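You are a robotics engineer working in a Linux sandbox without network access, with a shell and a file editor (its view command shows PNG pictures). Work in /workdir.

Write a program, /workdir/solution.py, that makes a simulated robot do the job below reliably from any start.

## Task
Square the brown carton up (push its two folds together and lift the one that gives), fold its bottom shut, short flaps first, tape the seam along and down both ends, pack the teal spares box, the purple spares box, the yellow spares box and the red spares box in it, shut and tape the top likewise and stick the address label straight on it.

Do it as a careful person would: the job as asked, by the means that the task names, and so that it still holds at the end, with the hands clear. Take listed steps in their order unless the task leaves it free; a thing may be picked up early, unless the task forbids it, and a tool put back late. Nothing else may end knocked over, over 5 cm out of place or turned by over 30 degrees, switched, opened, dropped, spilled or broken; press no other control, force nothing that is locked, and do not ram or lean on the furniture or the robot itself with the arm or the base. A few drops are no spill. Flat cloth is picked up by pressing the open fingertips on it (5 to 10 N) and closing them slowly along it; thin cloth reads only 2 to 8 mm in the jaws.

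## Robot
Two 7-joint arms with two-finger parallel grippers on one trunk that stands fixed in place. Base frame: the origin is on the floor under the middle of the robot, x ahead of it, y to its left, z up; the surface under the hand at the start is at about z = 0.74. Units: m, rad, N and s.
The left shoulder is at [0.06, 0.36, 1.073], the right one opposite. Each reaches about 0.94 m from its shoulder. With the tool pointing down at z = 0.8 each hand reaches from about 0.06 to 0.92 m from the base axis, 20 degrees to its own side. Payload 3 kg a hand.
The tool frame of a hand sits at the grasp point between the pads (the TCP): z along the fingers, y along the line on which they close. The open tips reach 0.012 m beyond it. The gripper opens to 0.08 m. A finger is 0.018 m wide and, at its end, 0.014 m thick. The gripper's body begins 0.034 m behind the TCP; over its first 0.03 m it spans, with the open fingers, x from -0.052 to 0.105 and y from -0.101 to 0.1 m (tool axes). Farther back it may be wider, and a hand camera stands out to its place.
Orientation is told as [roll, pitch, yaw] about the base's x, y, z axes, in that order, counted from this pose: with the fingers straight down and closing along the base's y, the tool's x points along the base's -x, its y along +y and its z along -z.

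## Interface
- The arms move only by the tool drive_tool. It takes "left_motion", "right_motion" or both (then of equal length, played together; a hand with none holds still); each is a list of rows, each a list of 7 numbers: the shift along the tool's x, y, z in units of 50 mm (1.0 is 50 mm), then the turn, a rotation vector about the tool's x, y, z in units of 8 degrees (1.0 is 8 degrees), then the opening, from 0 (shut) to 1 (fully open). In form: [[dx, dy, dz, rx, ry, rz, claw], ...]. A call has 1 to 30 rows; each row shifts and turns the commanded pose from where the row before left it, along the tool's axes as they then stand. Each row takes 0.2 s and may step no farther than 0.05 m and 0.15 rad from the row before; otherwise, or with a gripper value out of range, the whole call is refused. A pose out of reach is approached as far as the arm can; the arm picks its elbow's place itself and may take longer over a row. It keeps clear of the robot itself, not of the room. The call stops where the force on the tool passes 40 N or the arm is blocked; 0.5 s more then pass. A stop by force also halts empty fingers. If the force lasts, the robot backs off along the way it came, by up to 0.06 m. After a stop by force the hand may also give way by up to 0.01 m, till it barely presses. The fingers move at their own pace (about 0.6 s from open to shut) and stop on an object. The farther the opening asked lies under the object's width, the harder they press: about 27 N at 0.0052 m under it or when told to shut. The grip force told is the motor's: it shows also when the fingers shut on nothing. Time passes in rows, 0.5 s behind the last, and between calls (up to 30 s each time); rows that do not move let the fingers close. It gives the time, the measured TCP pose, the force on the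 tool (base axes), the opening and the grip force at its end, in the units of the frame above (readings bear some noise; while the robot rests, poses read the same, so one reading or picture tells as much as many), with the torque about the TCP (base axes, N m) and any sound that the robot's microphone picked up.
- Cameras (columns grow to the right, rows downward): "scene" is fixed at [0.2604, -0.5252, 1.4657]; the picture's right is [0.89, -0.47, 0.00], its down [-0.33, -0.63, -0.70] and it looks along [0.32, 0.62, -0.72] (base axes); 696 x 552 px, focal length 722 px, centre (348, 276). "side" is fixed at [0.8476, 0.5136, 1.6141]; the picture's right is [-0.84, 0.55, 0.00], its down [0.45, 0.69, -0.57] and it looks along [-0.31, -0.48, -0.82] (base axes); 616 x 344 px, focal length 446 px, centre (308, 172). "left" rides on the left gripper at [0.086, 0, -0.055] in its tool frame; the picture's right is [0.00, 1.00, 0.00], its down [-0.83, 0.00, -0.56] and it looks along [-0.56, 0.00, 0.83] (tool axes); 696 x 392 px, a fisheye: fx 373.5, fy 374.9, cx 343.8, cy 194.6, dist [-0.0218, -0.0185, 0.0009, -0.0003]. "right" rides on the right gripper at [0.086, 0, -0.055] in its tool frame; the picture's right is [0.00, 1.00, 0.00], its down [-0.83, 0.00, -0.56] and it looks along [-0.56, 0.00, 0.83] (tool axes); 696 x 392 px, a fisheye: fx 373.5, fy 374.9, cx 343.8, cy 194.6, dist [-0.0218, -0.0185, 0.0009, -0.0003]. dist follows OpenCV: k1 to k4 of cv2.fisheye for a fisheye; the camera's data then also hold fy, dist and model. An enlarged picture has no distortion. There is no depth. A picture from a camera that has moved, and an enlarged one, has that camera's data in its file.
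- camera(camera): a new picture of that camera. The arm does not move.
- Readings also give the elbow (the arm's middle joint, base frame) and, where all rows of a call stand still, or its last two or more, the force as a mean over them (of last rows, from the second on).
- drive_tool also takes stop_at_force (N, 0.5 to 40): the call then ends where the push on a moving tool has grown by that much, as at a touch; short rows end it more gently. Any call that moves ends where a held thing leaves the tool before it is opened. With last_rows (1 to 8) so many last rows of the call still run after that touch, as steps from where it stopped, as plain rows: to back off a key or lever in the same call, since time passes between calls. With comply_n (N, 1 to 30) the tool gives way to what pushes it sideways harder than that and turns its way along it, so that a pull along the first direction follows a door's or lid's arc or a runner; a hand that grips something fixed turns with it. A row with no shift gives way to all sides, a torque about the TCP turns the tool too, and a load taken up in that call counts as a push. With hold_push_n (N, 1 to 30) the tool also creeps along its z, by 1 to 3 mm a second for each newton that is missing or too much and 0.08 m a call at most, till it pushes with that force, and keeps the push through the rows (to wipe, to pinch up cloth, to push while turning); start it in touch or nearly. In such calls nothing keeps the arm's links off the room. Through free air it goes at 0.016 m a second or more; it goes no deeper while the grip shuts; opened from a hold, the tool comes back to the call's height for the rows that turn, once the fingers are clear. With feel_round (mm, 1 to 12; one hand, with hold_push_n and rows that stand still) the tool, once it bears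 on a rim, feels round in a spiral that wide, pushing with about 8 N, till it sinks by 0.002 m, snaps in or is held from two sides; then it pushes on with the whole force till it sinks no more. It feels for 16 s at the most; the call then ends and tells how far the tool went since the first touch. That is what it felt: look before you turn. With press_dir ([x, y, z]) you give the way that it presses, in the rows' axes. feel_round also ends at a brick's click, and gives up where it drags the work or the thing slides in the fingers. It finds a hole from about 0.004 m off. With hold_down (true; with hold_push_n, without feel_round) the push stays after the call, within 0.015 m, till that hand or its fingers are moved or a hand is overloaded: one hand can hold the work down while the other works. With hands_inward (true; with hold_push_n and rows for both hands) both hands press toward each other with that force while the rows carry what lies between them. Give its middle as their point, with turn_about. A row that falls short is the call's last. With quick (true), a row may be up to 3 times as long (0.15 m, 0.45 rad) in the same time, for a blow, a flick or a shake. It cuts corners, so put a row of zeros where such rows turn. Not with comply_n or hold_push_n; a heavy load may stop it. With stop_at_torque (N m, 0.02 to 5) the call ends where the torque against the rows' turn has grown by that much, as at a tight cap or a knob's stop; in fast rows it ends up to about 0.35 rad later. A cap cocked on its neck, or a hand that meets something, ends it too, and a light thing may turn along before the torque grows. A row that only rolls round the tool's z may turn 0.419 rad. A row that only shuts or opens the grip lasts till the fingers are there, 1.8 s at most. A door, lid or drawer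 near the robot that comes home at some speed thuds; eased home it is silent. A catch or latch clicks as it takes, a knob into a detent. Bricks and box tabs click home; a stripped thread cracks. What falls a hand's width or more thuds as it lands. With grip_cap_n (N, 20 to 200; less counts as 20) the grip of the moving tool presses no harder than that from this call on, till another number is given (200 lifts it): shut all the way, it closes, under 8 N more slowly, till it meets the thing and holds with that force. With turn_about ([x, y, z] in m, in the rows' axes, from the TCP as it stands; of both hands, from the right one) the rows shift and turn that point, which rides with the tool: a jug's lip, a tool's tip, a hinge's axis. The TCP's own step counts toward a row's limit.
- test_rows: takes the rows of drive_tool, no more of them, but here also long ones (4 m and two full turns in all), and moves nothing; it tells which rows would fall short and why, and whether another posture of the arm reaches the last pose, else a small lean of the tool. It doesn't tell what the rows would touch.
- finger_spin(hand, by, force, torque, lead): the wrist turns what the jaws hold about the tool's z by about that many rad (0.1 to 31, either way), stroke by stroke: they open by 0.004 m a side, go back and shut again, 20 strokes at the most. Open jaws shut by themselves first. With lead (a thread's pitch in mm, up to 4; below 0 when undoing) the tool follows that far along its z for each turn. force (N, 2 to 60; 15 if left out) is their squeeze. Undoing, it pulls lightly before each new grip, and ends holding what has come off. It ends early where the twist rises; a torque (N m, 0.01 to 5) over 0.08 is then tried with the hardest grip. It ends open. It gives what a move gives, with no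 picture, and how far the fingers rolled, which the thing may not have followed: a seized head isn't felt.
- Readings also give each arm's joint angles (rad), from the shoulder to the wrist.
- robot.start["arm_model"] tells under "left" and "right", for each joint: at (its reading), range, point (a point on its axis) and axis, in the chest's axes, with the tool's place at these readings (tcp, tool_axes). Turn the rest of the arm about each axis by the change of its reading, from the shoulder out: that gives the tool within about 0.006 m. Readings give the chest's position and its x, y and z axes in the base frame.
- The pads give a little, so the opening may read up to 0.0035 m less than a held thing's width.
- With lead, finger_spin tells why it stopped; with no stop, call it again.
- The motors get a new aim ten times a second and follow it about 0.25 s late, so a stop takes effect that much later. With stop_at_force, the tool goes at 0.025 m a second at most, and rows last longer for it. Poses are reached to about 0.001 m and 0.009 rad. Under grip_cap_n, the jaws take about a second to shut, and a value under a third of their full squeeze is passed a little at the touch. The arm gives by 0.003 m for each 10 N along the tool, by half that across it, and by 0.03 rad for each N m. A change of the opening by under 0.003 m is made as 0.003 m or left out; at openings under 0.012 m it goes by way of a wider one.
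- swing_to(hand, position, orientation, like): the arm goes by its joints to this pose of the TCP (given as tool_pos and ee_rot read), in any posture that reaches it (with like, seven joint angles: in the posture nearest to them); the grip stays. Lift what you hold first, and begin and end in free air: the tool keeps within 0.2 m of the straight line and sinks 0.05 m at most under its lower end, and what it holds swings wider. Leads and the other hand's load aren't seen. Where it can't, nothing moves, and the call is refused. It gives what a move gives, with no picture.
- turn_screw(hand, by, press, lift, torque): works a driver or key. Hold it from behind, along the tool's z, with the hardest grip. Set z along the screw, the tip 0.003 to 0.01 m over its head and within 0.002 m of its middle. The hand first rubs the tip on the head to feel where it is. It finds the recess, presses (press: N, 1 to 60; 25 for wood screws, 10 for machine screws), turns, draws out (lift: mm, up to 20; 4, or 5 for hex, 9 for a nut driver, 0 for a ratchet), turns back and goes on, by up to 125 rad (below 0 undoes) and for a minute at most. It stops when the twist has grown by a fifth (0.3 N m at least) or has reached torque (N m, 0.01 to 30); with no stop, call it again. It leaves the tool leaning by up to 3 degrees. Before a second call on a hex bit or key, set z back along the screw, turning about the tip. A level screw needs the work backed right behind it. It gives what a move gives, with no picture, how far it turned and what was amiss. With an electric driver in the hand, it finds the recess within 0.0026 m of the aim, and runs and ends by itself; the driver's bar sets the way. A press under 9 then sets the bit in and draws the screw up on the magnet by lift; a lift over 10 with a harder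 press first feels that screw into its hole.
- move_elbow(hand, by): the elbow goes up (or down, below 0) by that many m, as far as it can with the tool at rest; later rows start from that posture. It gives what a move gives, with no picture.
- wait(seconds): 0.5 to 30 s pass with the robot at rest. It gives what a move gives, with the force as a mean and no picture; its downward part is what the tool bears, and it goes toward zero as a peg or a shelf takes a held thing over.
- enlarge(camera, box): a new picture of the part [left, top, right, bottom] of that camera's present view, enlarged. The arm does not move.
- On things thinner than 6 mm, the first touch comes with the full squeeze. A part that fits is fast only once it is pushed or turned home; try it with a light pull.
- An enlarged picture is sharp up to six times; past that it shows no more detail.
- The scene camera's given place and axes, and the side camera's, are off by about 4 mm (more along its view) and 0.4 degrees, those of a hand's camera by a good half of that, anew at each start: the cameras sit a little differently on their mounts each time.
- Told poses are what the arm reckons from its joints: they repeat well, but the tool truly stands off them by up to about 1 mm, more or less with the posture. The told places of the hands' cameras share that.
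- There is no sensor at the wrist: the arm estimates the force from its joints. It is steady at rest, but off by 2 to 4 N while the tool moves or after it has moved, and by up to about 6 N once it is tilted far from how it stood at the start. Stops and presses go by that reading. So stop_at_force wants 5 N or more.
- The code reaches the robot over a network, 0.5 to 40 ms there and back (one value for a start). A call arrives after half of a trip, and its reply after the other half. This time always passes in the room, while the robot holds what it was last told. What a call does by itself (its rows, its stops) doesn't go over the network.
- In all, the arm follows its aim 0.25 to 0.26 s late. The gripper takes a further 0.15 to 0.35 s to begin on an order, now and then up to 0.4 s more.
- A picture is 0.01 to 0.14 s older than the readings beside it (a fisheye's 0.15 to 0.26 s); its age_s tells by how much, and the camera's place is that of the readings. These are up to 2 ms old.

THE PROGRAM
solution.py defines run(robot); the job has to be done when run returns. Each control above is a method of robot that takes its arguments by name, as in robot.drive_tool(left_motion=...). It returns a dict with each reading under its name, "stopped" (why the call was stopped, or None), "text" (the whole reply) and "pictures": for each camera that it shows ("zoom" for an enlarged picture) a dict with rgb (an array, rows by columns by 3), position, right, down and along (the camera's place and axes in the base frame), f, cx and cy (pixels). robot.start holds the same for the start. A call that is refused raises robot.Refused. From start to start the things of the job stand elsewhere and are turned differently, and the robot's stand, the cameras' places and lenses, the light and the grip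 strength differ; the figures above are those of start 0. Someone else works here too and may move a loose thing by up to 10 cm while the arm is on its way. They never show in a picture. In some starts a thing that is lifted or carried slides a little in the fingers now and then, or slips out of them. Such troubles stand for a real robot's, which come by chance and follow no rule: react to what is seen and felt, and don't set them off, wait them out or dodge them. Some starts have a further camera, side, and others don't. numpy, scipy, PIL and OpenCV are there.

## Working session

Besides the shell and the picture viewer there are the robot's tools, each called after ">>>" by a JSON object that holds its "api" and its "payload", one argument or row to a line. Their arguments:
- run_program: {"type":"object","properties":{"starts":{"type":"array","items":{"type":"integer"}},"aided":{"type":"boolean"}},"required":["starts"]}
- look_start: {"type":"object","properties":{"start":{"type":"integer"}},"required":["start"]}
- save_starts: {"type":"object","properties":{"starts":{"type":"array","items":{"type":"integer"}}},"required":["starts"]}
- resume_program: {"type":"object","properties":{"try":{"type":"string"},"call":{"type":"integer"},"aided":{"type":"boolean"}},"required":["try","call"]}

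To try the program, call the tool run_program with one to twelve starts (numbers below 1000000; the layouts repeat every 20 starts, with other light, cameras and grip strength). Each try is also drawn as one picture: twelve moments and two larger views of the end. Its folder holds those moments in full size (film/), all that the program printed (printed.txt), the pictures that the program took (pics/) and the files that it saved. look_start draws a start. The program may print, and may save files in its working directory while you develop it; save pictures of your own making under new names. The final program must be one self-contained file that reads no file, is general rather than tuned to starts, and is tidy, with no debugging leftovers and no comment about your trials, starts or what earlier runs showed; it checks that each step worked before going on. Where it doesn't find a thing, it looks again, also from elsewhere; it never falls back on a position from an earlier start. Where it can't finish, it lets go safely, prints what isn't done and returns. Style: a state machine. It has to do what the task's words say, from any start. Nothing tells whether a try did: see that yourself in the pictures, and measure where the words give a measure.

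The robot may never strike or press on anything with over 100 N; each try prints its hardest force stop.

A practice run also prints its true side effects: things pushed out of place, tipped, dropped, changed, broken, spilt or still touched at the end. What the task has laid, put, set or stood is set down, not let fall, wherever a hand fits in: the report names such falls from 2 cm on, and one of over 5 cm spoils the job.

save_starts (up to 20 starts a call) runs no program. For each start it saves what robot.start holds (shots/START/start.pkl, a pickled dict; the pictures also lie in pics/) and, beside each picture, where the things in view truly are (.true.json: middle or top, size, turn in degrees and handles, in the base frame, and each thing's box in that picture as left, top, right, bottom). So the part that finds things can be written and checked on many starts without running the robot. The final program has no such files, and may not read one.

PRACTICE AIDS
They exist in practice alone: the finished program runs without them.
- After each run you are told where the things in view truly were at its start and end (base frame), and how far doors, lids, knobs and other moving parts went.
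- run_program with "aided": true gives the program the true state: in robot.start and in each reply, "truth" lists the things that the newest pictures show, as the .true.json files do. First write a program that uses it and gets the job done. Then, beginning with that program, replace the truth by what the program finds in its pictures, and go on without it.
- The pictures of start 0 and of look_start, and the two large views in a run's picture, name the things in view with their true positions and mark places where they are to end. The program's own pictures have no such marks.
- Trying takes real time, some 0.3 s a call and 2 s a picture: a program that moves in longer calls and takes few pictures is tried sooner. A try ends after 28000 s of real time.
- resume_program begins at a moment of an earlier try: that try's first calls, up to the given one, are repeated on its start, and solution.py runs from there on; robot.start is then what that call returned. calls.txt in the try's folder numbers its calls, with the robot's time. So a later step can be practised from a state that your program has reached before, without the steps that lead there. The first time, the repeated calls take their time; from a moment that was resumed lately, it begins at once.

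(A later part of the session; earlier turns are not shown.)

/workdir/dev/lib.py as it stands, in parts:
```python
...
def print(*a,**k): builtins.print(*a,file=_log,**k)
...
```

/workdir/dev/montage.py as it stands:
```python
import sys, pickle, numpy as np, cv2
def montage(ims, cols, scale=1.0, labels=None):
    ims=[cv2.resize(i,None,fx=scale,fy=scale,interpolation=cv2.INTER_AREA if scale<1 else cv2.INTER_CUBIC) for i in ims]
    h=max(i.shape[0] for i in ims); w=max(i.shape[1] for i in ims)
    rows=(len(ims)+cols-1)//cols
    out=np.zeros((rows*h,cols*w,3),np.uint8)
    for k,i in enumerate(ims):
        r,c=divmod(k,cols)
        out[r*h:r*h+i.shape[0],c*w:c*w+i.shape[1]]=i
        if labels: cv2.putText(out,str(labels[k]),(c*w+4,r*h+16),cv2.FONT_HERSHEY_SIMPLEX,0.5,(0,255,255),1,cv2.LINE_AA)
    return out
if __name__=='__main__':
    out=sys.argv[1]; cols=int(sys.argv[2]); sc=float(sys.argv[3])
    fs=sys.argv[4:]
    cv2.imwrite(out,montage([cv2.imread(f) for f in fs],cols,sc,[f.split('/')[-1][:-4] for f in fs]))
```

```bash
cd /workdir; cat dev/steps.py
```

```text
from lib import *
def carton_frame(b):
    c=b.T['brown carton']; C=A(*c['centre']); C[2]=0.74; Q=Rz((c['yaw']+90)*D)
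    return (lambda x,y,z: C+Q@A(x,y,z)),Q
def wall(b):
    for n in ('left','right'):
        if f'brown carton {n} wall' in b.fresh: return b.T[f'brown carton {n} wall']['now']
    return 180-b.T['brown carton back wall']['now']
ROLLER=A(0.141,-0.050,0.0); BLADE=A(0.130,-0.0245,0); HANDLE_Y=-0.017
def gun_frame(b):
    t=b.T['red tape gun']; G=A(*t['centre']); return G,Rz(t['yaw']*D)
def gunstate(b):
    t=b.T['red tape gun']; p,R=b.pose('right')
    return f"gun{'' if 'red tape gun' in b.fresh else '(stale)'} c={np.round(R.T@(A(*t['centre'])-p)*1000)} F={b.F('right')} T={b.last['right_wrist_torque']}"
EDGE=A(0.009,0,0.012)
def diamond(W,Q,a,be,yB,g=0.6,drop=0.0):
    """both tool poses for wall angle a, roll be (deg), lower corner at yB"""
    pre=np.interp(a,[2,8,20,40,70],[0.013,0.011,0.004,0.002,0.001]); t=0.0035
    al,ar=be*D,(a-be)*D
    zB=t*max(np.cos(al),np.cos(ar))
    out=[]
    for s,l,own,oth,d in ((1,0.22,al,ar,0.002),(-1,0.16,ar,al,0.007+drop)):
        lean=np.clip(oth/D-28,0,52)
        R=Q@Rx(-s*lean*D)@Rz(s*90*D)@R0
        y=yB+s*(l*np.cos(own)+t*np.sin(max(own,oth))-pre); z=zB+l*np.sin(own)
        out.append((W(0,y,z)-R@(EDGE-A(0,0,d)),R,g))
    return out
def roll(a): return np.interp(a,[0,16,60,180],[0,0,30,90])
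def square(b,amax,ret=90,dwell=0):
    W,Q=carton_frame(b); g=0.6
    l,r=diamond(W,Q,2,0,-0.11)
    def st(tag): print(tag,b.F('left'),b.F('right'),'ang',wall(b),b.T['brown carton']['centre'],b.T['brown carton']['tilt'],b.T['brown carton']['yaw'])
    b.move(left=[(W(0,0.13,0.1),l[1],g),(W(0,0.13,0.02),),(W(0,0.121,0.0135),)],right=[(W(0,-0.29,0.1),r[1],g),(W(0,-0.29,0.025),),(W(0,-0.282,0.0145),)])
    b.move(left=l,right=r,step=0.003,hold=1)
    yB=lambda a: np.interp(a,[2,30,130],[-0.11,-0.11,-0.13])
    drop=lambda a: np.interp(a,[30,90],[0,0.003])
    def run(P,tag): b.move(left=[p[0] for p in P],right=[p[1] for p in P],hold=2); st(tag)
    for a0,a1,n in ((2,20,12),(20,amax,26)):
        run([diamond(W,Q,a,roll(a),yB(a),drop=drop(a)) for a in np.linspace(a0,a1,n+1)[1:]],f'arc {a1}')
    if dwell: b.wait(dwell); st('dwell')
    b.pic('scene')
    run([diamond(W,Q,a,roll(a),yB(amax),drop=0.003) for a in np.linspace(amax,100,int((amax-100)/4)+2)[1:]],'back')
    run([diamond(W,Q,np.interp(u,[0,1],[100,ret]),np.interp(u,[0,1],[50,9]),np.interp(u,[0,1],[yB(amax),-0.18]),drop=0.003) for u in np.linspace(0,1,16)[1:]],'down')
    b.pic('scene')
    b.move(left=(b.cmd['left'][0]+Q@A(0,0.02,-0.004),),step=0.004,hold=2); st('left off')
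    b.move(left=(b.cmd['left'][0]+Q@A(0,0.05,0.1),),right=(b.cmd['right'][0]+Q@A(0,-0.05,0.03),),step=0.01,hold=2); st('right off')
    b.wait(10); st('10 s'); b.pic('scene')

def square2(b,amax=131,dwell=45):
    W,Q=carton_frame(b); g=0.6
    l,r=diamond(W,Q,2,0,-0.11)
    def st(tag): print(tag,b.F('left'),b.F('right'),'ang',wall(b),b.T['brown carton']['centre'],b.T['brown carton']['tilt'],b.T['brown carton']['yaw'])
    b.move(left=[(W(0,0.13,0.1),l[1],g),(W(0,0.13,0.02),),(W(0,0.121,0.0135),)],right=[(W(0,-0.29,0.1),r[1],g),(W(0,-0.29,0.025),),(W(0,-0.282,0.0145),)])
    b.move(left=l,right=r,step=0.003,hold=1)
    yB=lambda a: np.interp(a,[2,40,70,130],[-0.11,-0.11,-0.085,0.01])
    drop=lambda a: np.interp(a,[60,131],[0,0.003])
    def run(P,tag): b.move(left=[p[0] for p in P],right=[p[1] for p in P],hold=2); st(tag)
    for a0,a1,n in ((2,20,12),(20,amax,26)):
        run([diamond(W,Q,a,roll(a),yB(a),drop=drop(a)) for a in np.linspace(a0,a1,n+1)[1:]],f'arc {a1}')
    while dwell>0: b.wait(min(dwell,30)); dwell-=30
    P=[]
    for u in np.linspace(0,1,26)[1:]:
        a=np.interp(u,[0,0.4,1],[amax,108,93]); ar=np.interp(u,[0,0.4,1],[amax/2,45,12])
        P.append(diamond(W,Q,a,a-ar,0.01,drop=0.003))
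    run(P,'down')
    b.pic('scene')
    yF=0.01-0.006
    Rl=b.cmd['left'][1]
    b.move(right=(b.cmd['right'][0]+Q@A(0,-0.04,0),),left=(W(0,yF-0.002,0.2225)-Rl@EDGE,),step=0.004,hold=2); st('off')
    b.move(left=[(W(0,yF+0.015,0.226)-Rl@EDGE,),(W(0,yF+0.015,0.205)-Rl@EDGE,)],hold=1); st('unhooked')
    P=W(0,yF-0.082,0.125)
    l0,r0=wall_grip(W(0,yF-0.082,0.19),Q,0.095,0,0.6); l,_=wall_grip(P,Q,0.092,-45*D); _,r=wall_grip(P,Q,0.10,-45*D)
    _,r0=wall_grip(W(0,yF-0.082,0.11),Q,0.11,0,0.6)
    b.move(left=[l0,l],right=[r0,r],step=0.02,hold=2); st('ready')
    b.pic('scene'); b.show('sq')
    return P,Q

TAU=12*D
def wall_grip(P,Q,half,swing,g=1.0):
    """both poses with the fingertips on walls at P +- half along Q's y"""
    out=[]
    for s in (1,-1):
        R=Q@Ry(swing)@frame(A(0,-s*np.cos(TAU),-np.sin(TAU)),x=A(0,0,1))
        out.append((P+Q@A(0,s*half,0)-R@EDGE,R,g))
    return out
def carton_mid(b):
    """middle and axes of the tube from truth of walls"""
    T=b.T; f=A(*T['brown carton']['centre'])
    k='brown carton back wall'; return (f+A(*T[k]['centre']))/2
def turn(b,P,yaw,s0,P1,yaw1=0.0,lift=0.06,pre=0.0035,approach=True):
    Q=Rz(yaw); s0=s0*D
    if approach:
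        l,r=wall_grip(P,Q,0.082+0.03,s0)
        b.move(left=[(l[0]+A(0,0.02,0.04),l[1],1.0),l],right=[(r[0]+A(0,-0.02,0.04),r[1],1.0),r])
    l,r=wall_grip(P,Q,0.082+0.004,s0); b.move(left=l,right=r,step=0.01,hold=2); b.show('near')
    l,r=wall_grip(P,Q,0.082-pre,s0); b.move(left=l,right=r,step=0.002,hold=2); b.show('squeezed'); b.pic('scene')
    top=max(P[2],P1[2])+lift; L=[]
    Pa=A(P[0],P[1],top); Pb=A(P1[0],P1[1],top)
    L.append(wall_grip(Pa,Q,0.082-pre,s0))
    for u in np.linspace(0,1,16)[1:]: L.append(wall_grip(Pa+(Pb-Pa)*u,Rz(yaw+(yaw1-yaw)*u),0.082-pre,s0+u*90*D))
    L.append(wall_grip(P1+A(0,0,0.006),Rz(yaw1),0.082-pre,s0+90*D))
    b.move(left=[p[0] for p in L],right=[p[1] for p in L],step=0.015,hold=2); b.show('turned'); b.pic('scene')
    l,r=wall_grip(P1,Rz(yaw1),0.082-pre,s0+90*D); b.move(left=l,right=r,step=0.002,hold=2); b.show('down')
    l,r=wall_grip(P1,Rz(yaw1),0.082+0.03,s0+90*D); b.move(left=l,right=r,step=0.008,hold=1); b.show('off'); b.pic('scene')

def lean_R(Q,s,lean): return Q@Rx(-s*lean*D)@Rz(s*90*D)@R0
def flap_pose(H,out,th,r,R,side,gap=0.0,g=0.0):
    """fingertip on a flap hinged at H, folded inward by th (deg); side +1: on its outer face"""
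    th=th*D; Z=A(0,0,1); u=Z*np.cos(th)-out*np.sin(th); m=side*(out*np.cos(th)+Z*np.sin(th))
    h=0.009*abs(m@R[:,0])+(0.014+0.04*g)*abs(m@R[:,1])
    return (H+r*u+(0.00175+h+gap)*m-0.012*R[:,2],R,g)
def both(b,f,seq,**kw):
    L=[f(1,*a) for a in seq]; Rr=[f(-1,*a) for a in seq]; return b.move(left=L,right=Rr,**kw)
def up(b,dz,dy=0.0,**kw): b.move(left=(b.cmd['left'][0]+A(0,dy,dz),),right=(b.cmd['right'][0]+A(0,-dy,dz),),**kw)
def spread_long(b,C,Q,to=-100,dwell=3):
    """C: middle of the carton at the height of the long flaps' hinges"""
    f=lambda s,th,r,gap: flap_pose(C+Q@A(0,s*0.082,0),Q@A(0,s,0),th,r,lean_R(Q,s,42),-1,gap)
    g=lambda s,th,r,gap,dz: (f(s,th,r,gap)[0]+A(0,0,dz),)+f(s,th,r,gap)[1:]
    both(b,g,[(0,0.06,0.012,0.06)]); both(b,f,[(0,0.062,0.02)]+[(t,0.055,0) for t in np.linspace(-10,to,10)],step=0.015,hold=2); b.show('spread')
    b.wait(dwell); both(b,f,[(t,0.06,0.004) for t in np.linspace(to,-10,4)],step=0.02); up(b,0.05,hold=2); b.show('spread, free')
def fold_short(b,C,Q,to=130,dwell=20):
    f=lambda s,th,r,gap: flap_pose(C+Q@A(s*0.112,0,-0.004),Q@A(s,0,0),th,r,Q@Ry((6 if s>0 else -18)*D)@R0,1,gap)
    g=lambda s,th,r,gap,dz: (f(s,th,r,gap)[0]+A(0,0,dz),)+f(s,th,r,gap)[1:]
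    both(b,lambda s:(C+Q@A(s*0.14,s*0.10,0.12),f(s,0,0.06,0)[1],0),[()]); both(b,g,[(0,0.06,0.015,0.05),(0,0.06,0.015,0)]); b.pic('scene')
    both(b,f,[(t,np.interp(t,[0,90,130],[0.06,0.05,0.04]),0) for t in np.linspace(0,to,14)],step=0.012,hold=2); b.show('short in'); b.pic('scene')
    b.wait(dwell); b.show('dwell'); up(b,0.06,step=0.01,hold=2); b.show('short free'); b.wait(10); b.show('10 s')

def fold_long(b,C,Q,dwell=20,th0=-35,to=92):
    def f(s,th,r,gap): return flap_pose(C+Q@A(0,s*0.082,0),Q@A(0,s,0),th,r,lean_R(Q,s,np.interp(th,[-40,0,90],[65,55,48])),1,gap)
    both(b,lambda s:(C+Q@A(0,s*0.17,0.13),f(s,0,0.06,0)[1],0),[()])
    both(b,lambda s:(f(s,th0,0.06,0.005)[0]+Q@A(0,s*0.04,0.01),f(s,th0,0.06,0)[1],0),[()]); both(b,f,[(th0,0.065,0.005)]); b.pic('scene')
    rr=lambda t: np.interp(t,[th0,0,90],[0.065,0.055,0.05])
    both(b,f,[(t,rr(t),0) for t in np.linspace(th0,45,12)],step=0.012,hold=2); b.show('long 45'); b.pic('scene')
    both(b,f,[(t,rr(t),0) for t in np.linspace(50,to,7)],step=0.012,hold=2); b.show('long in'); b.pic('scene')
    b.wait(dwell); b.show('dwell'); up(b,0.06,0.03,step=0.01,hold=2); b.show('long free'); b.wait(10); b.show('10 s')

def out_R(Q,s,lean,yaw=90): return Q@Rx(-s*lean*D)@Rz(-s*yaw*D)@R0
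def spread2(b,C,Q,to=-30):
    f=lambda s,th,r,gap: flap_pose(C+Q@A(0,s*0.082,0),Q@A(0,s,0),th,r,out_R(Q,s,15),-1,gap,1.0)
    g=lambda s,th,r,gap,dz: (f(s,th,r,gap)[0]+A(0,0,dz),)+f(s,th,r,gap)[1:]
    both(b,g,[(0,0.06,0.01,0.05)]); both(b,f,[(0,0.062,0.012)]+[(t,0.06,0) for t in np.linspace(-10,to,3)],step=0.01,hold=3); b.show('spread')
    both(b,f,[(-5,0.062,0.004)],step=0.02); up(b,0.05,hold=2); b.show('spread, free')
def short2(b,C,Q,to=132,dwell=20):
    RR=lambda s: Q@Ry((4 if s>0 else -10)*D)@Rz((-123 if s>0 else 57)*D)@R0
    f=lambda s,th,r,gap: flap_pose(C+Q@A(s*0.112,0,-0.004),Q@A(s,0,0),th,r,RR(s),1,gap)
    g=lambda s,th,r,gap,dz: (f(s,th,r,gap)[0]+A(0,0,dz),)+f(s,th,r,gap)[1:]
    both(b,lambda s:(C+Q@A(s*0.14,s*0.09,0.12),RR(s),0),[()]); both(b,g,[(0,0.06,0.012,0.05),(0,0.06,0.012,0)]); b.pic('scene')
    both(b,f,[(t,np.interp(t,[0,90,130],[0.06,0.05,0.04]),0) for t in np.linspace(0,to,14)],step=0.012,hold=2); b.show('short in'); b.pic('scene')
    b.wait(dwell); up(b,0.04,step=0.01); both(b,lambda s:(C+Q@A(s*0.1,0,0.11),),[()]);b.show('short free')
def long2(b,C,Q,dwell=20,th0=-20,to=112):
    def f(s,th,r,gap): return flap_pose(C+Q@A(0,s*0.082,0),Q@A(0,s,0),th,r,out_R(Q,s,np.interp(th,[0,90],[35,28])),1,gap,1.0)
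    both(b,lambda s:(C+Q@A(s*0.08,s*0.12,0.12),),[()])
    both(b,lambda s:(C+Q@A(0,s*0.14,0.11),f(s,th0,0.06,0)[1],1.0),[()])
    both(b,f,[(th0,0.065,0.012)]); b.pic('scene')
    rr=lambda t: np.interp(t,[th0,0,90],[0.065,0.058,0.05])
    both(b,f,[(t,rr(t),0) for t in np.linspace(th0,45,10)],step=0.012,hold=2); b.show('long 45'); b.pic('scene')
    both(b,f,[(t,rr(t),0) for t in np.linspace(50,90,7)],step=0.012,hold=2); b.show('long 90')
    both(b,f,[(t,rr(t),0) for t in np.linspace(95,to,4)],step=0.012,hold=2); b.show('long in'); b.pic('scene')
    b.wait(dwell); b.show('dwell'); up(b,0.08,0.01,step=0.01,hold=2); b.show('long free'); b.wait(10); b.show('10 s')

def short3(b,C,Q,to=150,dwell=20):
    RR=lambda s: Q@Ry((4 if s>0 else -10)*D)@Rz((-123 if s>0 else 57)*D)@R0
    f=lambda s,th,r,gap: flap_pose(C+Q@A(s*0.112,0,-0.004),Q@A(s,0,0),th,r,RR(s),1,gap)
    g=lambda s,th,r,gap,dz: (f(s,th,r,gap)[0]+A(0,0,dz),)+f(s,th,r,gap)[1:]
    rr=lambda t: np.interp(t,[0,90,130,160],[0.06,0.05,0.04,0.036])
    def arc(a,c): both(b,f,[(t,rr(t),0) for t in np.linspace(a,c,int(abs(c-a)/10)+2)[1:]],step=0.012,hold=2); b.show(f'at {c}')
    both(b,lambda s:(C+Q@A(s*0.14,s*0.09,0.12),RR(s),0),[()]); both(b,g,[(0,0.06,0.012,0.05),(0,0.06,0.012,0)])
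    arc(0,to); b.wait(dwell); arc(to,70); up(b,0.08)
    b.go('right',C+Q@A(-0.1,-0.15,0.13)); b.elbow('right',0.2); b.elbow('left',0.2)
def long3(b,C,Q,dwell=20,th0=-20,to=91):
    def f(s,th,r,gap): return flap_pose(C+Q@A(0,s*0.082,0),Q@A(0,s,0),th,r,out_R(Q,s,np.interp(th,[0,90],[35,28])),1,gap,1.0)
    b.go('left',C+Q@A(0.08,0.12,0.13))
    both(b,lambda s:(C+Q@A(0,s*0.14,0.11),f(s,th0,0.06,0)[1],1.0),[()])
    rr=lambda t: np.interp(t,[th0,0,90],[0.065,0.058,0.05])
    both(b,f,[(th0,0.065,0.012)]+[(t,rr(t),0) for t in np.linspace(th0,to,16)],step=0.012,hold=2); b.show('long in')
    b.wait(dwell); up(b,0.08,0.01,step=0.01,hold=2); b.show('long free')
GRIP=A(-0.045,-0.017,0)
def gun_pose(P,phi,Q=np.eye(3)):
    phi=phi*D; gx=Q@A(np.sin(phi),0,-np.cos(phi)); gy=Q@A(np.cos(phi),0,np.sin(phi)); gz=np.cross(gx,gy)
    d=ROLLER-GRIP
    return (P-d[0]*gx-d[1]*gy,np.stack([-gx,gy,-gz],1),0)
def take_gun(b):
    G,Qg=gun_frame(b); R=Qg@R0; p=G+Qg@GRIP
    b.move(right=[(p+A(0,0,0.25),R,0.7)])
    b.move(right=[(p+A(0,0,0.03),)]); b.move(right=[(p,)],step=0.01,hold=1); b.move(right=[(p,R,0)],hold=4); print(gunstate(b))
    b.move(right=[(p+A(0,0,0.05),)],step=0.015); b.move(right=[(p+A(0,0,0.3),)]); return p,R
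def roller_now(b):
    p,R=b.pose('right'); d=ROLLER-GRIP; return p-d[0]*R[:,0]+d[1]*R[:,1]
def gs(b,tag):
    t=b.T.get('red tape gun'); p,R=b.pose('right'); c=b.T['brown carton']
    print(f"[{b.n}] {tag} roller={np.round(roller_now(b),4).tolist()} F={b.last['right_force']} T={b.last['right_wrist_torque']} w={b.last['right_grip_width']} el={np.round(b.last['right_elbow'],2).tolist()} C={c['centre']}".replace(', ',' '),(np.round(R.T@(A(*t['centre'])-p)*1000).tolist() if 'red tape gun' in b.fresh else ''),b.sounds())

def standing(b,top):
    M,_=mid(b); yaw=(b.T['brown carton']['yaw']+90)%180-90
    return A(M[0],M[1],top),Rz(yaw*D)
def close_flaps(b,top,spread=True):
    C,Q=standing(b,top)
    both(b,lambda s:(C+Q@A(0,s*0.17,0.15),Q@Rx(-s*15*D)@R0),[()])
    both(b,lambda s:(C+Q@A(0,s*0.12,0.15),out_R(Q,s,15)),[()])
    if spread: spread2(b,C,Q)
    short3(b,C,Q); C,Q=standing(b,top); long3(b,C,Q); up(b,0.05,0.08)
def tape(b,top):
    C,Q=standing(b,top); r=0.0125; hw=0.1138
    W=lambda x,y,z: C+Q@A(x,y,z)
    R=Q@Ry(-10*D)@R0
    b.move(left=[(W(-0.03,0.02,0.12),R,0.7)])
    b.move(left=[(W(-0.03,0,0.06),),(W(-0.03,0,0.011),)],step=0.01,hold=2); b.show('hold')
    def go(pts,tag,step=0.008): b.move(right=[gun_pose(W(x,0,z),phi,Q) for x,z,phi in pts],step=step,ang=0.06,hold=2); gs(b,tag)
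    b.move(right=[gun_pose(W(0.15,-0.2,0.0),0,Q),gun_pose(W(0.15,0,-0.03),-5,Q)])
    go([(hw+r+0.008,-0.055,-5),(hw+r-0.007,-0.055,-5)],'far',0.004)
    arc=lambda a,d: (np.cos(a*D)*(r-d),np.sin(a*D)*(r-d))
    go([(hw+r-0.007,0,-5)]+[(hw+arc(a,d)[0],arc(a,d)[1],-5) for a,d in((30,0.006),(60,0.004),(90,0.003))]+[(0.075,r-0.003,-5)],'over')
    Rl=lean_R(Q,1,48)
    b.move(left=[(W(-0.04,0,0.05),),(W(-0.04,0.12,0.08),),(W(0,0.1,0.05),Rl,1.0)]); b.move(left=[(W(0,0.06,-0.003)-Rl@A(-0.009,0,0.012),)],step=0.01,hold=2); b.show('left on')
    go([(0,r-0.003,10),(-0.06,r-0.003,35),(-hw,r-0.003,52)],'top')
    go([(-hw+arc(a,d)[0],arc(a,d)[1],52) for a,d in((120,0.003),(150,0.004),(180,0.005))]+[(-hw-r+0.005,-0.055,52)],'down')
    return W,Q,go
def gun_pose_blade(Pb,phi,Q):
    d=BLADE-ROLLER; a=phi*D
    return gun_pose(Pb-Q@A(d[0]*np.sin(a)+d[1]*np.cos(a),0,-d[0]*np.cos(a)+d[1]*np.sin(a)),phi,Q)
def inspect(b,C,Q,ends=(-1,1),h='left'):
    W=lambda x,y,z: C+Q@A(x,y,z); yaw=np.arctan2(Q[1,0],Q[0,0]); sg=1 if h=='left' else -1
    b.go(h,b.cmd[h][0]+A(0,0,0.1)); b.go(h,W(0,sg*0.1,0.15),Q@R0)
    for e in ends:
        p,R=cam_pose(W(e*0.114,0,-0.03),0.22,yaw+sg*(-160 if e>0 else -20)*D,-12*D,0)
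        b.move(**{h:[(W(0,sg*0.05,0.15),Q@Rz(-sg*(90 if e>0 else 20)*D)@R0),(A(p[0],p[1],C[2]+0.13),R),(p,R)]},hold=1); b.pic(h)
        b.go(h,A(p[0],p[1],C[2]+0.13))
    b.move(**{h:[(W(0,sg*0.05,0.15),Q@Rz(-sg*90*D)@R0),(W(0,sg*0.2,0.15),Q@R0)]})
def roller_push(b,n,T0):
    """push on the roller along n, from the change of wrist torque"""
    p,R=b.pose('right'); a=np.cross(roller_now(b)-p,n); return (A(*b.last['right_wrist_torque'])-T0)@a/(a@a)
def tape2(b,C,Q,PH=62,FAR=-8):
    r=0.0125; hw=0.1138; W=lambda x,y,z: C+Q@A(x,y,z); X=Q@A(1,0,0)
    R=Q@Ry(-10*D)@R0
    b.move(left=[(W(-0.03,0,0.006),R,0.7)],step=0.004,hold=2); b.show('hold')
    def go(pts,tag,step=0.008): b.move(right=[gun_pose(W(x,0,z),phi,Q) for x,z,phi in pts],step=step,ang=0.06,hold=2); gs(b,tag)
    b.move(right=[gun_pose(W(0.06,-0.18,0.04),10,Q),gun_pose(W(0.15,-0.05,0.03),0,Q),gun_pose(W(0.15,0,-0.03),FAR,Q)])
    zs=-0.06; go([(hw+r+0.006,zs,FAR)],'before'); T0=A(*b.last['right_wrist_torque']); d=0.008
    for i in range(4):
        go([(hw+r-d,zs,FAR)],'far',0.004); f=roller_push(b,X,T0); print('   push',d,f)
        if f>5.5: break
        d+=min(0.004,(6.5-f)/600)
    arc=lambda a,d: (np.cos(a*D)*(r-d),np.sin(a*D)*(r-d))
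    go([(hw+r-d,-0.03,FAR)],'up'); print('   push',roller_push(b,X,T0))
    t=0.006
    go([(hw+r-d,-0.002,FAR)]+[(hw+arc(a,e)[0],arc(a,e)[1],FAR) for a,e in((30,d*0.8),(60,d*0.5),(90,t))]+[(0.07,r-t,FAR)],'over')
    Rl=out_R(Q,1,27); L=W(0,0.06,0)-Rl@A(0.009,0,0.012)
    b.move(left=[(W(-0.05,0,0.05),),(W(-0.04,0.12,0.08),),(L+A(0,0,0.03),Rl,1.0)]); b.move(left=[(L+A(0,0,-0.008),)],step=0.008,hold=2); b.show('left on')
    go([(0,r-t,15)],'top'); go([(-0.06,r-t,42)],'top'); go([(-hw+0.01,r-t,PH)],'top')
    go([(-hw-0.004,r-0.004,PH),(-hw-0.011,0.005,PH),(-hw-r-0.001,-0.004,PH)],'corner'); T0=A(*b.last['right_wrist_torque'])
    e=0.006
    for i in range(3):
        go([(-hw-r+e,-0.008,PH)],'near',0.004); f=roller_push(b,-X,T0); print('   push',e,f)
        if f>5: break
        e+=min(0.004,(6-f)/800)
    go([(-hw-r+e,-0.03,PH)],'down')
    go([(-hw-r+e,-0.06,PH)],'down')
    for phi in (50,44,40,36): go([(-hw-r+e-0.002,-0.06,phi)],phi)
    go([(-hw-r-0.02,-0.06,36),(-hw-r-0.04,-0.04,36)],'off')
    b.go('right',b.cmd['right'][0]+A(0,0,0.1))
def gun_back(b,p,R):
    b.move(right=[(A(0.45,-0.35,1.08),R),(p+A(0,0,0.2),),(p+A(0,0,0.02),)]); b.move(right=[(p+A(0,0,0.001),)],step=0.005,hold=2); gs(b,'down')
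    b.move(right=[(None,None,0.8)],hold=3); b.move(right=[(p+A(0,0,0.25),)])
def side_grip(M,Q,turned,off,half,swing,tau=12*D,g=1.0):
    B=Q@Ry(turned); out=[]
    for s in (1,-1):
        R=B@Ry(swing)@frame(A(0,-s*np.cos(tau),-np.sin(tau)),x=A(0,0,1))
        out.append((M+B@A(off[0],s*half,off[1])-R@EDGE,R,g))
    return out
def tip(b,M0,y0,M1,y1,edge,off,swing,tau=12*D,pre=0.004,ramp=(0,1)):
    """quarter turn, near side up. M: walls' middle; edge: (x,z) of the lowest edge"""
    H=0.08375; G=lambda M,y,t,h: side_grip(M,Rz(y),t,off,h,swing*D,tau)
    def run(L,**kw): b.move(left=[p[0] for p in L],right=[p[1] for p in L],**kw)
    run([G(M0+A(0,0,0.06),y0,0,H+0.025),G(M0,y0,0,H+0.025)]); run([G(M0,y0,0,H+0.003)],step=0.01)
    run([G(M0,y0,0,H-pre)],step=0.002,hold=2); b.show('squeezed'); b.pic('scene')
    L=[]
    for u in np.linspace(0,1,19):
        t=u*90*D; M=M0+(M1-M0)*u; M[2]=0.74+0.01+edge[0]*np.sin(t)-edge[1]*np.cos(t)
        L.append(G(M,y0+(y1-y0)*np.interp(u,ramp,[0,1]),t,H-pre))
    run(L,step=0.015,hold=1); b.show('turned')
    run([G(M1,y1,90*D,H-pre)],step=0.003,hold=2); b.show('down'); b.pic('scene')
    run([G(M1,y1,90*D,H+0.025),G(M1+A(0,0,0.06),y1,90*D,H+0.03)],step=0.012,hold=1); b.show('off')
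def mid(b):
    for c in ('scene','side'):
        if 'brown carton back wall' in b.fresh: break
        b.pic(c)
    f=A(*b.T['brown carton']['centre']); k=A(*b.T['brown carton back wall']['centre']); d=f-k
    return (f+k)/2,np.arctan2(-d[0],d[1])
SIZE={'teal':(0.05,0.075,0.04),'purple':(0.046,0.07,0.042),'yellow':(0.048,0.048,0.032),'red':(0.04,0.065,0.025)}
def pack(b,name,C,Q,side,yb,floor,tilt=6*D,yt=0.021):
    t=b.T[name+' spares box']; B=A(*t['centre']); h=SIZE[name][2]
    yaw=t['yaw']*D+np.pi/2; step=np.pi/2 if name=='yellow' else np.pi
    yaw=(yaw+step/2)%step-step/2
    hand=lambda yaw: Rz(yaw)@Ry(-tilt)@R0 if False else Rz(yaw)@Ry(tilt)@R0
    R=hand(yaw); fwd=Rz(yaw)@A(1,0,0); p=B-fwd*(yb-yt); p[2]=0.74+h-0.002
    b.move(left=[(A(p[0],p[1],1.0),R,1.0),(p+A(0,0,0.03),)]); b.move(left=[(p,)],step=0.015); b.move(left=[(p,R,0)],hold=4); print(name,b.last['left_grip_width'])
    y2=np.arctan2(Q[1,0],Q[0,0])+side*np.pi/2; R2=hand(y2); q=C+Q@A(0,side*yt,0); q[2]=max(floor+h-0.002+0.001,0.797)
    b.move(left=[(A(p[0],p[1],1.0),),((A(p[0],p[1],1.0)+A(q[0],q[1],1.0))/2,hand((yaw+y2)/2)),(A(q[0],q[1],1.0),R2)],hold=1)
    b.move(left=[(A(q[0],q[1],0.87),)],step=0.02); b.move(left=[(q,)],step=0.008,hold=2); b.show('in',('left',)); b.pic('scene')
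    b.move(left=[(q,R2,(SIZE[name][0]+0.012)/0.08)],hold=3); b.move(left=[(A(q[0],q[1],1.0),)],step=0.02,hold=1); b.pic('left'); print(b.T[name+' spares box'],b.T['brown carton']['centre'],b.sounds())

def tape3(b,C,Q,PH=62,FAR=-20,zs=-0.055):
    r=0.0125; hw=0.1138; W=lambda x,y,z: C+Q@A(x,y,z); X=Q@A(1,0,0)
    R=Q@Ry(-10*D)@R0
    b.move(left=[(W(-0.03,0.03,0.12),R,0.7),(W(-0.03,0,0.05),)])
    b.move(left=[(W(-0.03,0,0.006),R,0.7)],step=0.006,hold=2); b.show('hold')
    def go(pts,tag,step=0.008): b.move(right=[gun_pose(W(x,0,z),phi,Q) for x,z,phi in pts],step=step,ang=0.06,hold=2); gs(b,tag)
    g=gun_pose(W(0.06,-0.18,0.04),10,Q); b.move(right=g); print(b.last['right_joint angles'],b.last['right_elbow'])
    b.move(right=[gun_pose(W(0.15,-0.05,0.03),0,Q),gun_pose(W(0.15,0,-0.03),FAR,Q)])
    go([(hw+r+0.006,zs,FAR)],'before'); T0=A(*b.last['right_wrist_torque']); d=0.006
    for i in range(4):
        go([(hw+r-d,zs,FAR)],'far',0.004); f=roller_push(b,X,T0); print('   push',d,f)
        if f>4.5: break
        d+=min(0.004,(5.2-f)/600)
    b.pic('scene')
    arc=lambda a,d: (np.cos(a*D)*(r-d),np.sin(a*D)*(r-d))
    for z in (-0.047,-0.039,-0.03,-0.015): go([(hw+r-d,z,FAR)],'up'); print('   push',roller_push(b,X,T0))
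    t=0.006
    go([(hw+r-d,0,FAR),(hw+r-d-0.002,0.006,FAR),(hw-0.002,r-0.002,FAR),(hw-0.012,r-0.003,FAR),(hw-0.025,r-t,FAR),(0.07,r-t,-5)],'over')
    Rl=out_R(Q,1,27); L=W(0,0.06,0)-Rl@A(0.009,0,0.012)
    b.move(left=[(W(-0.05,0,0.05),),(W(-0.04,0.12,0.08),),(L+A(0,0,0.03),Rl,1.0)]); b.move(left=[(L+A(0,0,-0.008),)],step=0.008,hold=2); b.show('left on')
    go([(0,r-t,15)],'top'); go([(-0.06,r-t,42)],'top'); go([(-hw+0.01,r-t,PH)],'top')
    go([(-hw-0.004,r-0.004,PH),(-hw-0.011,0.005,PH),(-hw-r-0.001,-0.004,PH)],'corner'); T0=A(*b.last['right_wrist_torque'])
    e=0.006
    go([(-hw-r+e,-0.008,PH)],'near',0.004); print('   push',e,roller_push(b,-X,T0))
    go([(-hw-r+e,-0.03,PH)],'down')
    go([(-hw-r+e,zs,PH)],'down'); b.pic('scene')
    go([(-hw-r+0.001,zs,PH)],'relieve')
    for d in (0.006,0.003,0.0,-0.002,-0.004,-0.006):
        b.heard=[]; b.move(right=[gun_pose_blade(W(-hw-d,0,zs+0.026),36,Q)],step=0.004,ang=0.06,hold=2); h=' '.join(b.heard); gs(b,f'blade {d}')
        if 'snap' in h: break
    b.pic('scene')
    b.go('right',b.cmd['right'][0]-0.03*X,step=0.01); b.go('right',b.cmd['right'][0]+A(0,0,0.1))

def ready(b,h):
    s=1 if h=='left' else -1
    print(h,np.round(b.last[h+'_joint angles'],1),b.last[h+'_elbow'])
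    b.swing(h,A(0.56,s*0.3,1.05),R0,[s*0.3,0.3,-s*0.4,2.0,s*0.1,0.9,0]); print('  ->',np.round(b.last[h+'_joint angles'],1),b.last[h+'_elbow'],b.last['time'])
def pinch_R(head,beta,side=1): return Rz(head)@Ry(-(90-beta)*D)@Rz(side*90*D)@R0
def lab(b):
    t=b.T['address label']; return f"label{'' if 'address label' in b.fresh else '(stale)'} {t['centre']} yaw {t['yaw']} tilt {t['tilt']} z {t['foot_top_z']} size {t['size']}"
def take_label(b,L,head,beta=45,side=1):
    R=pinch_R(head,beta,side); f=Rz(head)@A(1,0,0); tip=L-f*(0.057-0.016); p=tip-0.012*R[:,2]
    b.move(left=[(p-0.05*R[:,2]+A(0,0,0.08),R,0.5),(p-0.04*R[:,2],)]); b.move(left=[(p,)],step=0.01,hold=2); b.pic('left')
    b.move(left=[(p,R,0)],hold=4); print(b.last['left_grip_width'],lab(b),b.last['left_joint angles']); b.pic('left')
    for dz,dx in ((0.02,0.002),(0.05,0.015),(0.09,0.03),(0.14,0.03)):
        b.move(left=[(p+f*dx+A(0,0,dz),)],step=0.008,hold=2); b.show('lift',('left',),False); print(lab(b)); b.zoom('scene',L+A(0,0,0.04),200)
    b.pic('left')
def take_label2(b,L,head,beta=58,side=1):
    R=pinch_R(head,beta,side); f=Rz(head)@A(1,0,0); tip=L-f*(0.057-0.016); p=tip-0.012*R[:,2]
    b.move(left=[(p-0.05*R[:,2]+A(0,0,0.08),pinch_R(head,90,side),0.5),(p-0.05*R[:,2],R)]); b.move(left=[(p-f*0.002-A(0,0,0.006),)],step=0.01,hold=2); b.pic('left')
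    b.move(left=[(p+A(0,0,0.004),R,0.25),(p+A(0,0,0.01),R,0)],step=0.002,hold=4); print(b.last['left_grip_width'],lab(b),b.last['left_joint angles']); b.pic('left')
    b.move(left=[(p+f*dx+A(0,0,dz),) for dz,dx in ((0.02,0.002),(0.05,0.015),(0.09,0.035),(0.14,0.04))],step=0.008,hold=2); b.show('lift',('left',),False); print(lab(b))
    b.pic('left')
def put_label(b,C,Q,head0,side=1,yl=0.039):
    W=lambda x,y,z: C+Q@A(x,y,z); head=np.arctan2(Q[1,0],Q[0,0]); b.trace=('left',)
    b.move(left=[(b.cmd['left'][0]+A(-0.03,0,0.06),pinch_R(head0,90,side)),(W(-0.01,yl,0.16),pinch_R(head,90,side))])
    R=pinch_R(head,45,side); b.move(left=[(W(-0.005,yl,0.12),R)],hold=2); print(lab(b)); b.trace=()
    for x,z,be in ((-0.005,0.085,45),(-0.015,0.07,45),(-0.028,0.055,48),(-0.038,0.04,52),(-0.043,0.03,55)):
        b.move(left=[(W(x,yl,z),pinch_R(head,be,side))],step=0.005,hold=2); print(x,z,lab(b),b.F('left')); b.pic('left')
    b.zoom('scene',C,220)
def take_label2(b,L,head,beta=60,side=1):
    R=pinch_R(head,beta,side); f=Rz(head)@A(1,0,0); Z=A(0,0,1); z=R[:,2]; n=f*np.sin(beta*D)+Z*np.cos(beta*D)
    E=L-0.057*f; p0=E+0.004*f-0.011*Z+0.022*n-0.012*z; p=E+0.042*f-0.034*z+0.003*Z
    b.move(left=[(p0-0.05*z+A(0,0,0.08),pinch_R(head,90,side),0.55),(p0-0.05*z-0.006*f,R)]); b.move(left=[(p0-0.006*f,),(p0,)],step=0.01,hold=2); b.pic('left')
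    b.move(left=[(p,)],step=0.004,hold=2); b.pic('left'); print(lab(b))
    b.move(left=[(p,R,0)],hold=4); print(b.last['left_grip_width'],lab(b),b.F('left'),b.last['left_joint angles']); b.pic('left')
    b.move(left=[(p+f*dx+A(0,0,dz),) for dz,dx in ((0.02,0.005),(0.05,0.022),(0.08,0.04),(0.13,0.04))],step=0.008,hold=2); b.show('lift',('left',),False); print(lab(b),b.last['left_grip_width'])
    b.pic('left')
def put_label2(b,C,Q,yl=0.039):
    W=lambda x,y,z: C+Q@A(x,y,z); head=np.arctan2(Q[1,0],Q[0,0]); side=-1
    def st(t): print(t,lab(b),b.F('left'),b.F('right'),b.T['brown carton']['centre'],b.sounds(),b.last['right_elbow'],np.round(b.last['right_joint angles'],1)); b.pic('left')
    b.move(left=[(W(x,yl,z),pinch_R(head,be,side)) for x,z,be in ((-0.005,0.085,45),(-0.015,0.07,45),(-0.026,0.052,46),(-0.034,0.038,48))],step=0.005,hold=2); st('laid')
    Rr=Q@Rx(10*D)@Ry(22*D)@Rz(170*D)@R0; tipz=0.012*Rr[:,2]; low=0.009*np.sin(22*D)+0.014*np.sin(10*D)
    b.move(right=[(A(0.62,-0.3,1.05),Rz(90*D)@R0,0),(W(0.13,-0.08,0.13),Rz(160*D)@R0),(W(0.1,yl,0.06),Rr),(W(0.046,yl,0.02+low)-tipz,)],hold=1); st('right near'); b.pic('scene')
    b.move(right=[(W(0.046,yl,low-0.004)-tipz,)],step=0.004,hold=2); st('pressed')
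    p,R=b.cmd['left']
    b.move(left=[(p+Q@A(0.004,0,0.002),R,0.15)],hold=3); st('open')
    for d in (0.01,0.02,0.035): b.move(left=[(p+Q@A(0.004-d,0,0.002+d*0.15),R,0.15)],step=0.003,hold=2); st(d)
    b.move(left=[(p+Q@A(-0.07,0.02,0.06),)],hold=2); st('up')
    b.move(right=[(W(0.06,yl,0.05),),(W(0.1,-0.15,0.15),Rz(160*D)@R0),(A(0.6,-0.3,1.05),Rz(90*D)@R0)],left=[(W(-0.06,0.08,0.13),)]); st('right off'); b.zoom('scene',C,220)
```

```bash
cd /workdir; cat dev/m.py dev/L dev/lay.py dev/kin.py dev/k4.py; ls runs | tail -30; ls shots/0 shots/0/pics; python3 -c "
import json
t=json.load(open('shots/0/pics/000_right.true.json')); print(json.dumps(t)[:3000])"
```

```text
import sys,glob,cv2,argparse,json
sys.path.insert(0,'/workdir/dev')
from montage import montage
ap=argparse.ArgumentParser(); ap.add_argument('run'); ap.add_argument('pat',nargs='*',default=['*']); ap.add_argument('-c',type=int,default=3); ap.add_argument('-s',type=float,default=0.7); ap.add_argument('-a',type=int,default=0); ap.add_argument('-b',type=int,default=None); ap.add_argument('-d',default='pics'); ap.add_argument('-o',default='m')
a=ap.parse_args()
d=sorted(glob.glob('/workdir/runs/*'))[-1] if a.run=='L' else glob.glob(f'/workdir/runs/{int(a.run):03d}_*')[0]
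fs=sorted(set(f for p in a.pat for f in glob.glob(f'{d}/{a.d}/*{p}*') if f.endswith(('.png','.jpg')) and not f.split('/')[-1].startswith('000_')))[a.a:a.b]
def rd(f):
    i=cv2.imread(f)
    try:
        if json.load(open(f[:-4]+'.json'))['down'][2]>0: i=i[::-1,::-1].copy()
    except Exception: pass
    return i
cv2.imwrite(f'/workdir/v/{a.o}.png',montage([rd(f) for f in fs],min(a.c,len(fs)),a.s,[f.split('/')[-1][:-4] for f in fs])); print(d,len(fs))
#!/bin/bash
n=${1:-$(ls /workdir/runs | tail -1 | cut -c1-3)}; n=$(printf %03d $((10#$n)))
for d in /workdir/runs/${n}_*; do echo "== $d"; cat $d/log.txt; done
import json,glob,numpy as np,cv2
def truth(k):
    T={}
    for f in glob.glob(f'/workdir/shots/{k}/pics/*.true.json'):
        d=json.load(open(f)); d=d if isinstance(d,list) else d.get('things',d.get('truth'))
        for t in d: T.setdefault(t['name'],t)
    return T
if __name__=='__main__':
  T=truth(0); print([ (k,{a:b for a,b in v.items() if a!='name'}) for k,v in T.items() if 'carton' not in k][:9])
  tiles=[]
  for k in range(20):
    T=truth(k); im=np.full((190,330,3),255,np.uint8)
    px=lambda p:(int((0.62-p[1])*260),int((0.98-p[0])*260))
    def rect(c,yaw,a,b,col,th=-1):
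        u=np.array([np.cos(yaw),np.sin(yaw)]);v=np.array([-u[1],u[0]]);c=np.array(c[:2])
        P=np.array([px(c+i*a/2*u+j*b/2*v) for i,j in((1,1),(1,-1),(-1,-1),(-1,1))])
        cv2.fillPoly(im,[P],col) if th<0 else cv2.polylines(im,[P],True,col,th)
    for x in (0.4,0.5,0.6,0.7,0.8): cv2.line(im,px((x,0.6)),px((x,-0.6)),(230,230,230))
    for y in np.arange(-0.6,0.61,0.1): cv2.line(im,px((0.3,y)),px((0.9,y)),(230,230,230) if abs(y)>0.01 else (150,150,150))
    c=T['brown carton']; y=np.radians(c['yaw']+90); C=np.array(c['centre'][:2])+0.08*np.array([np.sin(y),-np.cos(y)]); rect(C,y,0.26,0.38,(120,170,210))
    for n,t in T.items():
        col={'teal':(130,130,0),'purp':(160,40,120),'yell':(0,210,230),'red ':(0,0,220),'labe':(60,60,60),'addr':(200,200,200)}.get(n[:4])
        if col and 'size' in t and 'centre' in t and n!='address label': rect(t['centre'],np.radians(t['yaw']),t['size'][0],t['size'][1],col if 'gun' not in n else (0,120,255))
    t=T.get('address label')
    if t: rect(t['centre'],np.radians(t['yaw']),t['size'][0],t['size'][1],(0,200,0),1)
    rect((0.53,-0.09),np.radians(27),0.228,0.168,(255,0,0),1)
    cv2.putText(im,str(k),(3,14),0,0.5,(0,0,0)); tiles.append(im)
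  cv2.imwrite('/workdir/v/m.png',np.vstack([np.hstack(tiles[i*4:i*4+4]) for i in range(5)]))
import numpy as np, pickle
from scipy.spatial.transform import Rotation as Rot
_s=pickle.load(open('/workdir/shots/19/start.pkl','rb'))
def _rot(a,t):
    K=np.array([[0,-a[2],a[1]],[a[2],0,-a[0]],[-a[1],a[0],0]]); return np.eye(3)+np.sin(t)*K+(1-np.cos(t))*K@K
class Arm:
    def __init__(s,h,start=_s):
        m=start['arm_model'][h]; s.q0=np.array(m['at']); s.lim=np.array(m['range']); o=np.array(start['chest position'])
        s.P=np.array(m['point'])+o; s.A=np.array(m['axis']); s.A/=np.linalg.norm(s.A,axis=1,keepdims=True)
        s.t=np.array(m['tcp'])+o; s.R=np.array(m['tool_axes']).T; u,_,v=np.linalg.svd(s.R); s.R=u@v
    def fk(s,q):
        R=np.eye(3); t=np.zeros(3); P=[];Ax=[]
        for i in range(7):
            P.append(R@s.P[i]+t); Ax.append(R@s.A[i])
            Q=_rot(s.A[i],q[i]-s.q0[i]); t=t+R@(s.P[i]-Q@s.P[i]); R=R@Q
        return R@s.t+t,R@s.R,np.array(P),np.array(Ax)
    def ik(s,p,R,q,it=60,centre=0.15):
        q=np.array(q,float); mid=s.lim.mean(1); hw=(s.lim[:,1]-s.lim[:,0])/2
        for k in range(it):
            t,Q,P,Ax=s.fk(q); e=np.r_[p-t,0.3*Rot.from_matrix(R@Q.T).as_rotvec()]
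            J=np.vstack([np.cross(Ax,t-P).T,0.3*Ax.T]); Ji=J.T@np.linalg.inv(J@J.T+1e-4*np.eye(6))
            x=(q-mid)/hw; g=-centre*x**5*(k<it-8)
            dq=Ji@e+(np.eye(7)-Ji@J)@g; n=np.abs(dq).max()
            q=np.clip(q+dq*min(1,0.3/max(n,1e-9)),s.lim[:,0],s.lim[:,1])
            if n<1e-4: break
        return q,np.linalg.norm(e)
    def margin(s,q): return np.minimum(q-s.lim[:,0],s.lim[:,1]-q).min()
    def sols(s,p,R,n=30,seed=0):
        rng=np.random.default_rng(seed); out=[]
        for _ in range(n):
            q,e=s.ik(np.array(p,float),R,rng.uniform(s.lim[:,0],s.lim[:,1])*[.6,.5,.6,1,1,1,1],it=120)
            if e<2e-3 and all(np.abs(q-o).max()>0.8 for o in out): out.append(q)
        return sorted(out,key=lambda q:-s.margin(q))
ARM={h:Arm(h) for h in('left','right')}
import sys; sys.path.insert(0,'/workdir/dev')
from steps import *
from kin import ARM
def manifold(h,p,R,q0,n=40,d=0.06):
    """walk along self motion both ways; return list of (q,elbow,margin)"""
    a=ARM[h]; lim=a.lim.copy(); a.lim=lim+[-1,1]
    q,e=a.ik(p,R,q0,it=80,centre=0); out=[]
    if e<2e-3:
      for sg in (1,-1):
        qq=q.copy(); prev=None
        for i in range(n):
            t,Q,P,Ax=a.fk(qq); J=np.vstack([np.cross(Ax,t-P).T,Ax.T]); v=np.linalg.svd(J)[2][-1]
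            v=v*sg*np.sign(v[2]+1e-9) if prev is None else v*np.sign(v@prev)
            prev=v; qq,e=a.ik(p,R,qq+d*v,it=4,centre=0)
            out.append((qq.copy(),a.fk(qq)[2][3],np.minimum(qq-lim[:,0],lim[:,1]-qq).min()))
    a.lim=lim; return out
QL=A(-0.4,0.7,1.0,2.6,2.8,1.2,-1.0); QR=A(-0.5,0.7,0.4,2.1,1.1,1.5,0)
def best(h,p,R,q0,m=0.08):
    o=[x for x in manifold(h,p,R,q0) if x[2]>m and x[1][2]>1.1]
    if not o: return None
    s=1 if h=='left' else -1
    return min(o,key=lambda x:s*x[1][1])
if __name__=='__main__':
  for cx,cy in ((0.535,-0.09),(0.57,-0.09),(0.535,-0.04)):
    for yaw in (27,15,0):
      s=''
      for u in (0,0.33,0.66,1):
        t=u*90*D; M=A(cx,cy,0.74+0.01+0.054*np.sin(t)+0.114*np.cos(t))
        l,r=side_grip(M,Rz(yaw*D),t,(-0.035,0.045),0.08,-90*D,15*D)
        o=best('left',l[0],l[1],QL); o2=best('right',r[0],r[1],QR)
        s+=f"  L {o[1][1]:.2f}" if o else '  L none'; s+=f" R {o2[1][1]:.2f}" if o2 else ' R none'
      print(cx,cy,yaw,s)
044_start39
044_start59
044_start79
045_start0
045_start3
046_start19
047_start19
048_start19
049_start19
050_start19
051_start19
052_start19
053_start19
054_start19
055_start19
056_start19
057_start19
058_start19
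059_start19
060_start19
061_start19
062_start19
063_start19
064_start19
065_start19
066_start19
067_start19
068_start19
069_start19
070_start19
shots/0:
pics
start.pkl

shots/0/pics:
000_left.json
000_left.png
000_left.true.json
000_right.json
000_right.png
000_right.true.json
000_scene.json
000_scene.png
000_scene.true.json
000_side.json
000_side.png
000_side.true.json
{"time_s": 0.0, "things": [{"name": "brown carton", "centre": [0.511, 0.056, 0.742], "size": [0.22, 0.101, 0.004], "yaw": -79.0, "tilt": 0, "foot_top_z": [0.74, 0.743]}, {"name": "teal spares box", "centre": [0.474, 0.426, 0.76], "size": [0.05, 0.075, 0.04], "yaw": 50.0, "tilt": 0, "foot_top_z": [0.74, 0.78], "box": [646, -9, 724, 101]}, {"name": "brown carton inside", "top": [0.467, 0.048, 0.823], "size": [0.208, 0.148], "yaw": -79.0}, {"name": "purple spares box", "centre": [0.495, 0.276, 0.761], "size": [0.046, 0.07, 0.042], "yaw": -171.0, "tilt": 0, "foot_top_z": [0.74, 0.782], "box": [571, -3, 663, 80]}, {"name": "yellow spares box", "centre": [0.4, 0.311, 0.756], "size": [0.048, 0.048, 0.032], "yaw": 1.0, "tilt": 0, "foot_top_z": [0.74, 0.772], "box": [597, -79, 684, 11]}, {"name": "red spares box", "centre": [0.685, 0.182, 0.752], "size": [0.04, 0.065, 0.025], "yaw": 68.0, "tilt": 0, "foot_top_z": [0.74, 0.765], "box": [481, 150, 543, 217]}, {"name": "address label", "centre": [0.673, 0.317, 0.815], "size": [0.076, 0.114, 0.0], "yaw": -72.0, "tilt": 0, "foot_top_z": [0.814, 0.816], "box": [596, 153, 655, 251]}, {"name": "brown carton back wall", "centre": [0.541, -0.101, 0.751], "moves": "turns", "axis": [-0.98, -0.19, 0.0], "pivot": [0.561, -0.209, 0.749], "now": 178.0, "shut_open": [90.0, 0.0], "box": [120, -30, 375, 130]}, {"name": "brown carton back top flap", "centre": [0.631, -0.084, 0.751],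 "handles": [[0.662, -0.078, 0.751]], "moves": "turns", "axis": [-0.19, 0.98, 0.0], "pivot": [0.591, -0.092, 0.751], "now": 0.0, "shut_open": [90.0, 0.0], "box": [164, 80, 382, 188]}, {"name": "brown carton left wall", "centre": [0.506, 0.085, 0.748], "moves": "turns", "axis": [-0.98, -0.19, 0.0], "pivot": [0.52, 0.007, 0.749], "now": 2.0, "shut_open": [90.0, 0.0], "box": [355, -58, 547, 88]}, {"name": "brown carton front top flap", "centre": [0.601, 0.073, 0.742], "handles": [[0.633, 0.079, 0.742]], "moves": "turns", "axis": [0.19, -0.98, 0.0], "pivot": [0.561, 0.065, 0.742], "now": 0.0, "shut_open": [90.0, 0.0], "box": [371, 75, 526, 155]}, {"name": "brown carton left top flap", "centre": [0.591, 0.102, 0.748], "handles": [[0.623, 0.108, 0.748]], "moves": "turns", "axis": [-0.19, 0.98, -0.03], "pivot": [0.551, 0.094, 0.748], "now": 0.0, "shut_open": [90.0, 0.0], "box": [375, 42, 536, 154]}, {"name": "brown carton right wall", "centre": [0.546, -0.131, 0.745], "moves": "turns", "axis": [-0.98, -0.19, 0.0], "pivot": [0.532, -0.052, 0.743], "now": 2.0, "shut_open": [90.0, 0.0]}, {"name": "brown carton right top flap", "centre": [0.632, -0.115, 0.745], "handles": [[0.664, -0.109, 0.745]], "moves": "turns", "axis": [0.19, -0.98, 0.03], "pivot": [0.592, -0.122, 0.745], "now": -0.0, "shut_open": [90.0, 0.0]}, {"name": "brown carton back bottom flap", "centre": [0.451, -0.118, 0.751], "handles": [[0.426, -0.159, 0.751]], "moves": "turns", "axis": [0.19, -0.98, 0.0], "pivot": [0.491, -0.111, 0.751], "now": 0.0, "shut_open": [90.0, 0.0], "box": [95, -111,
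```

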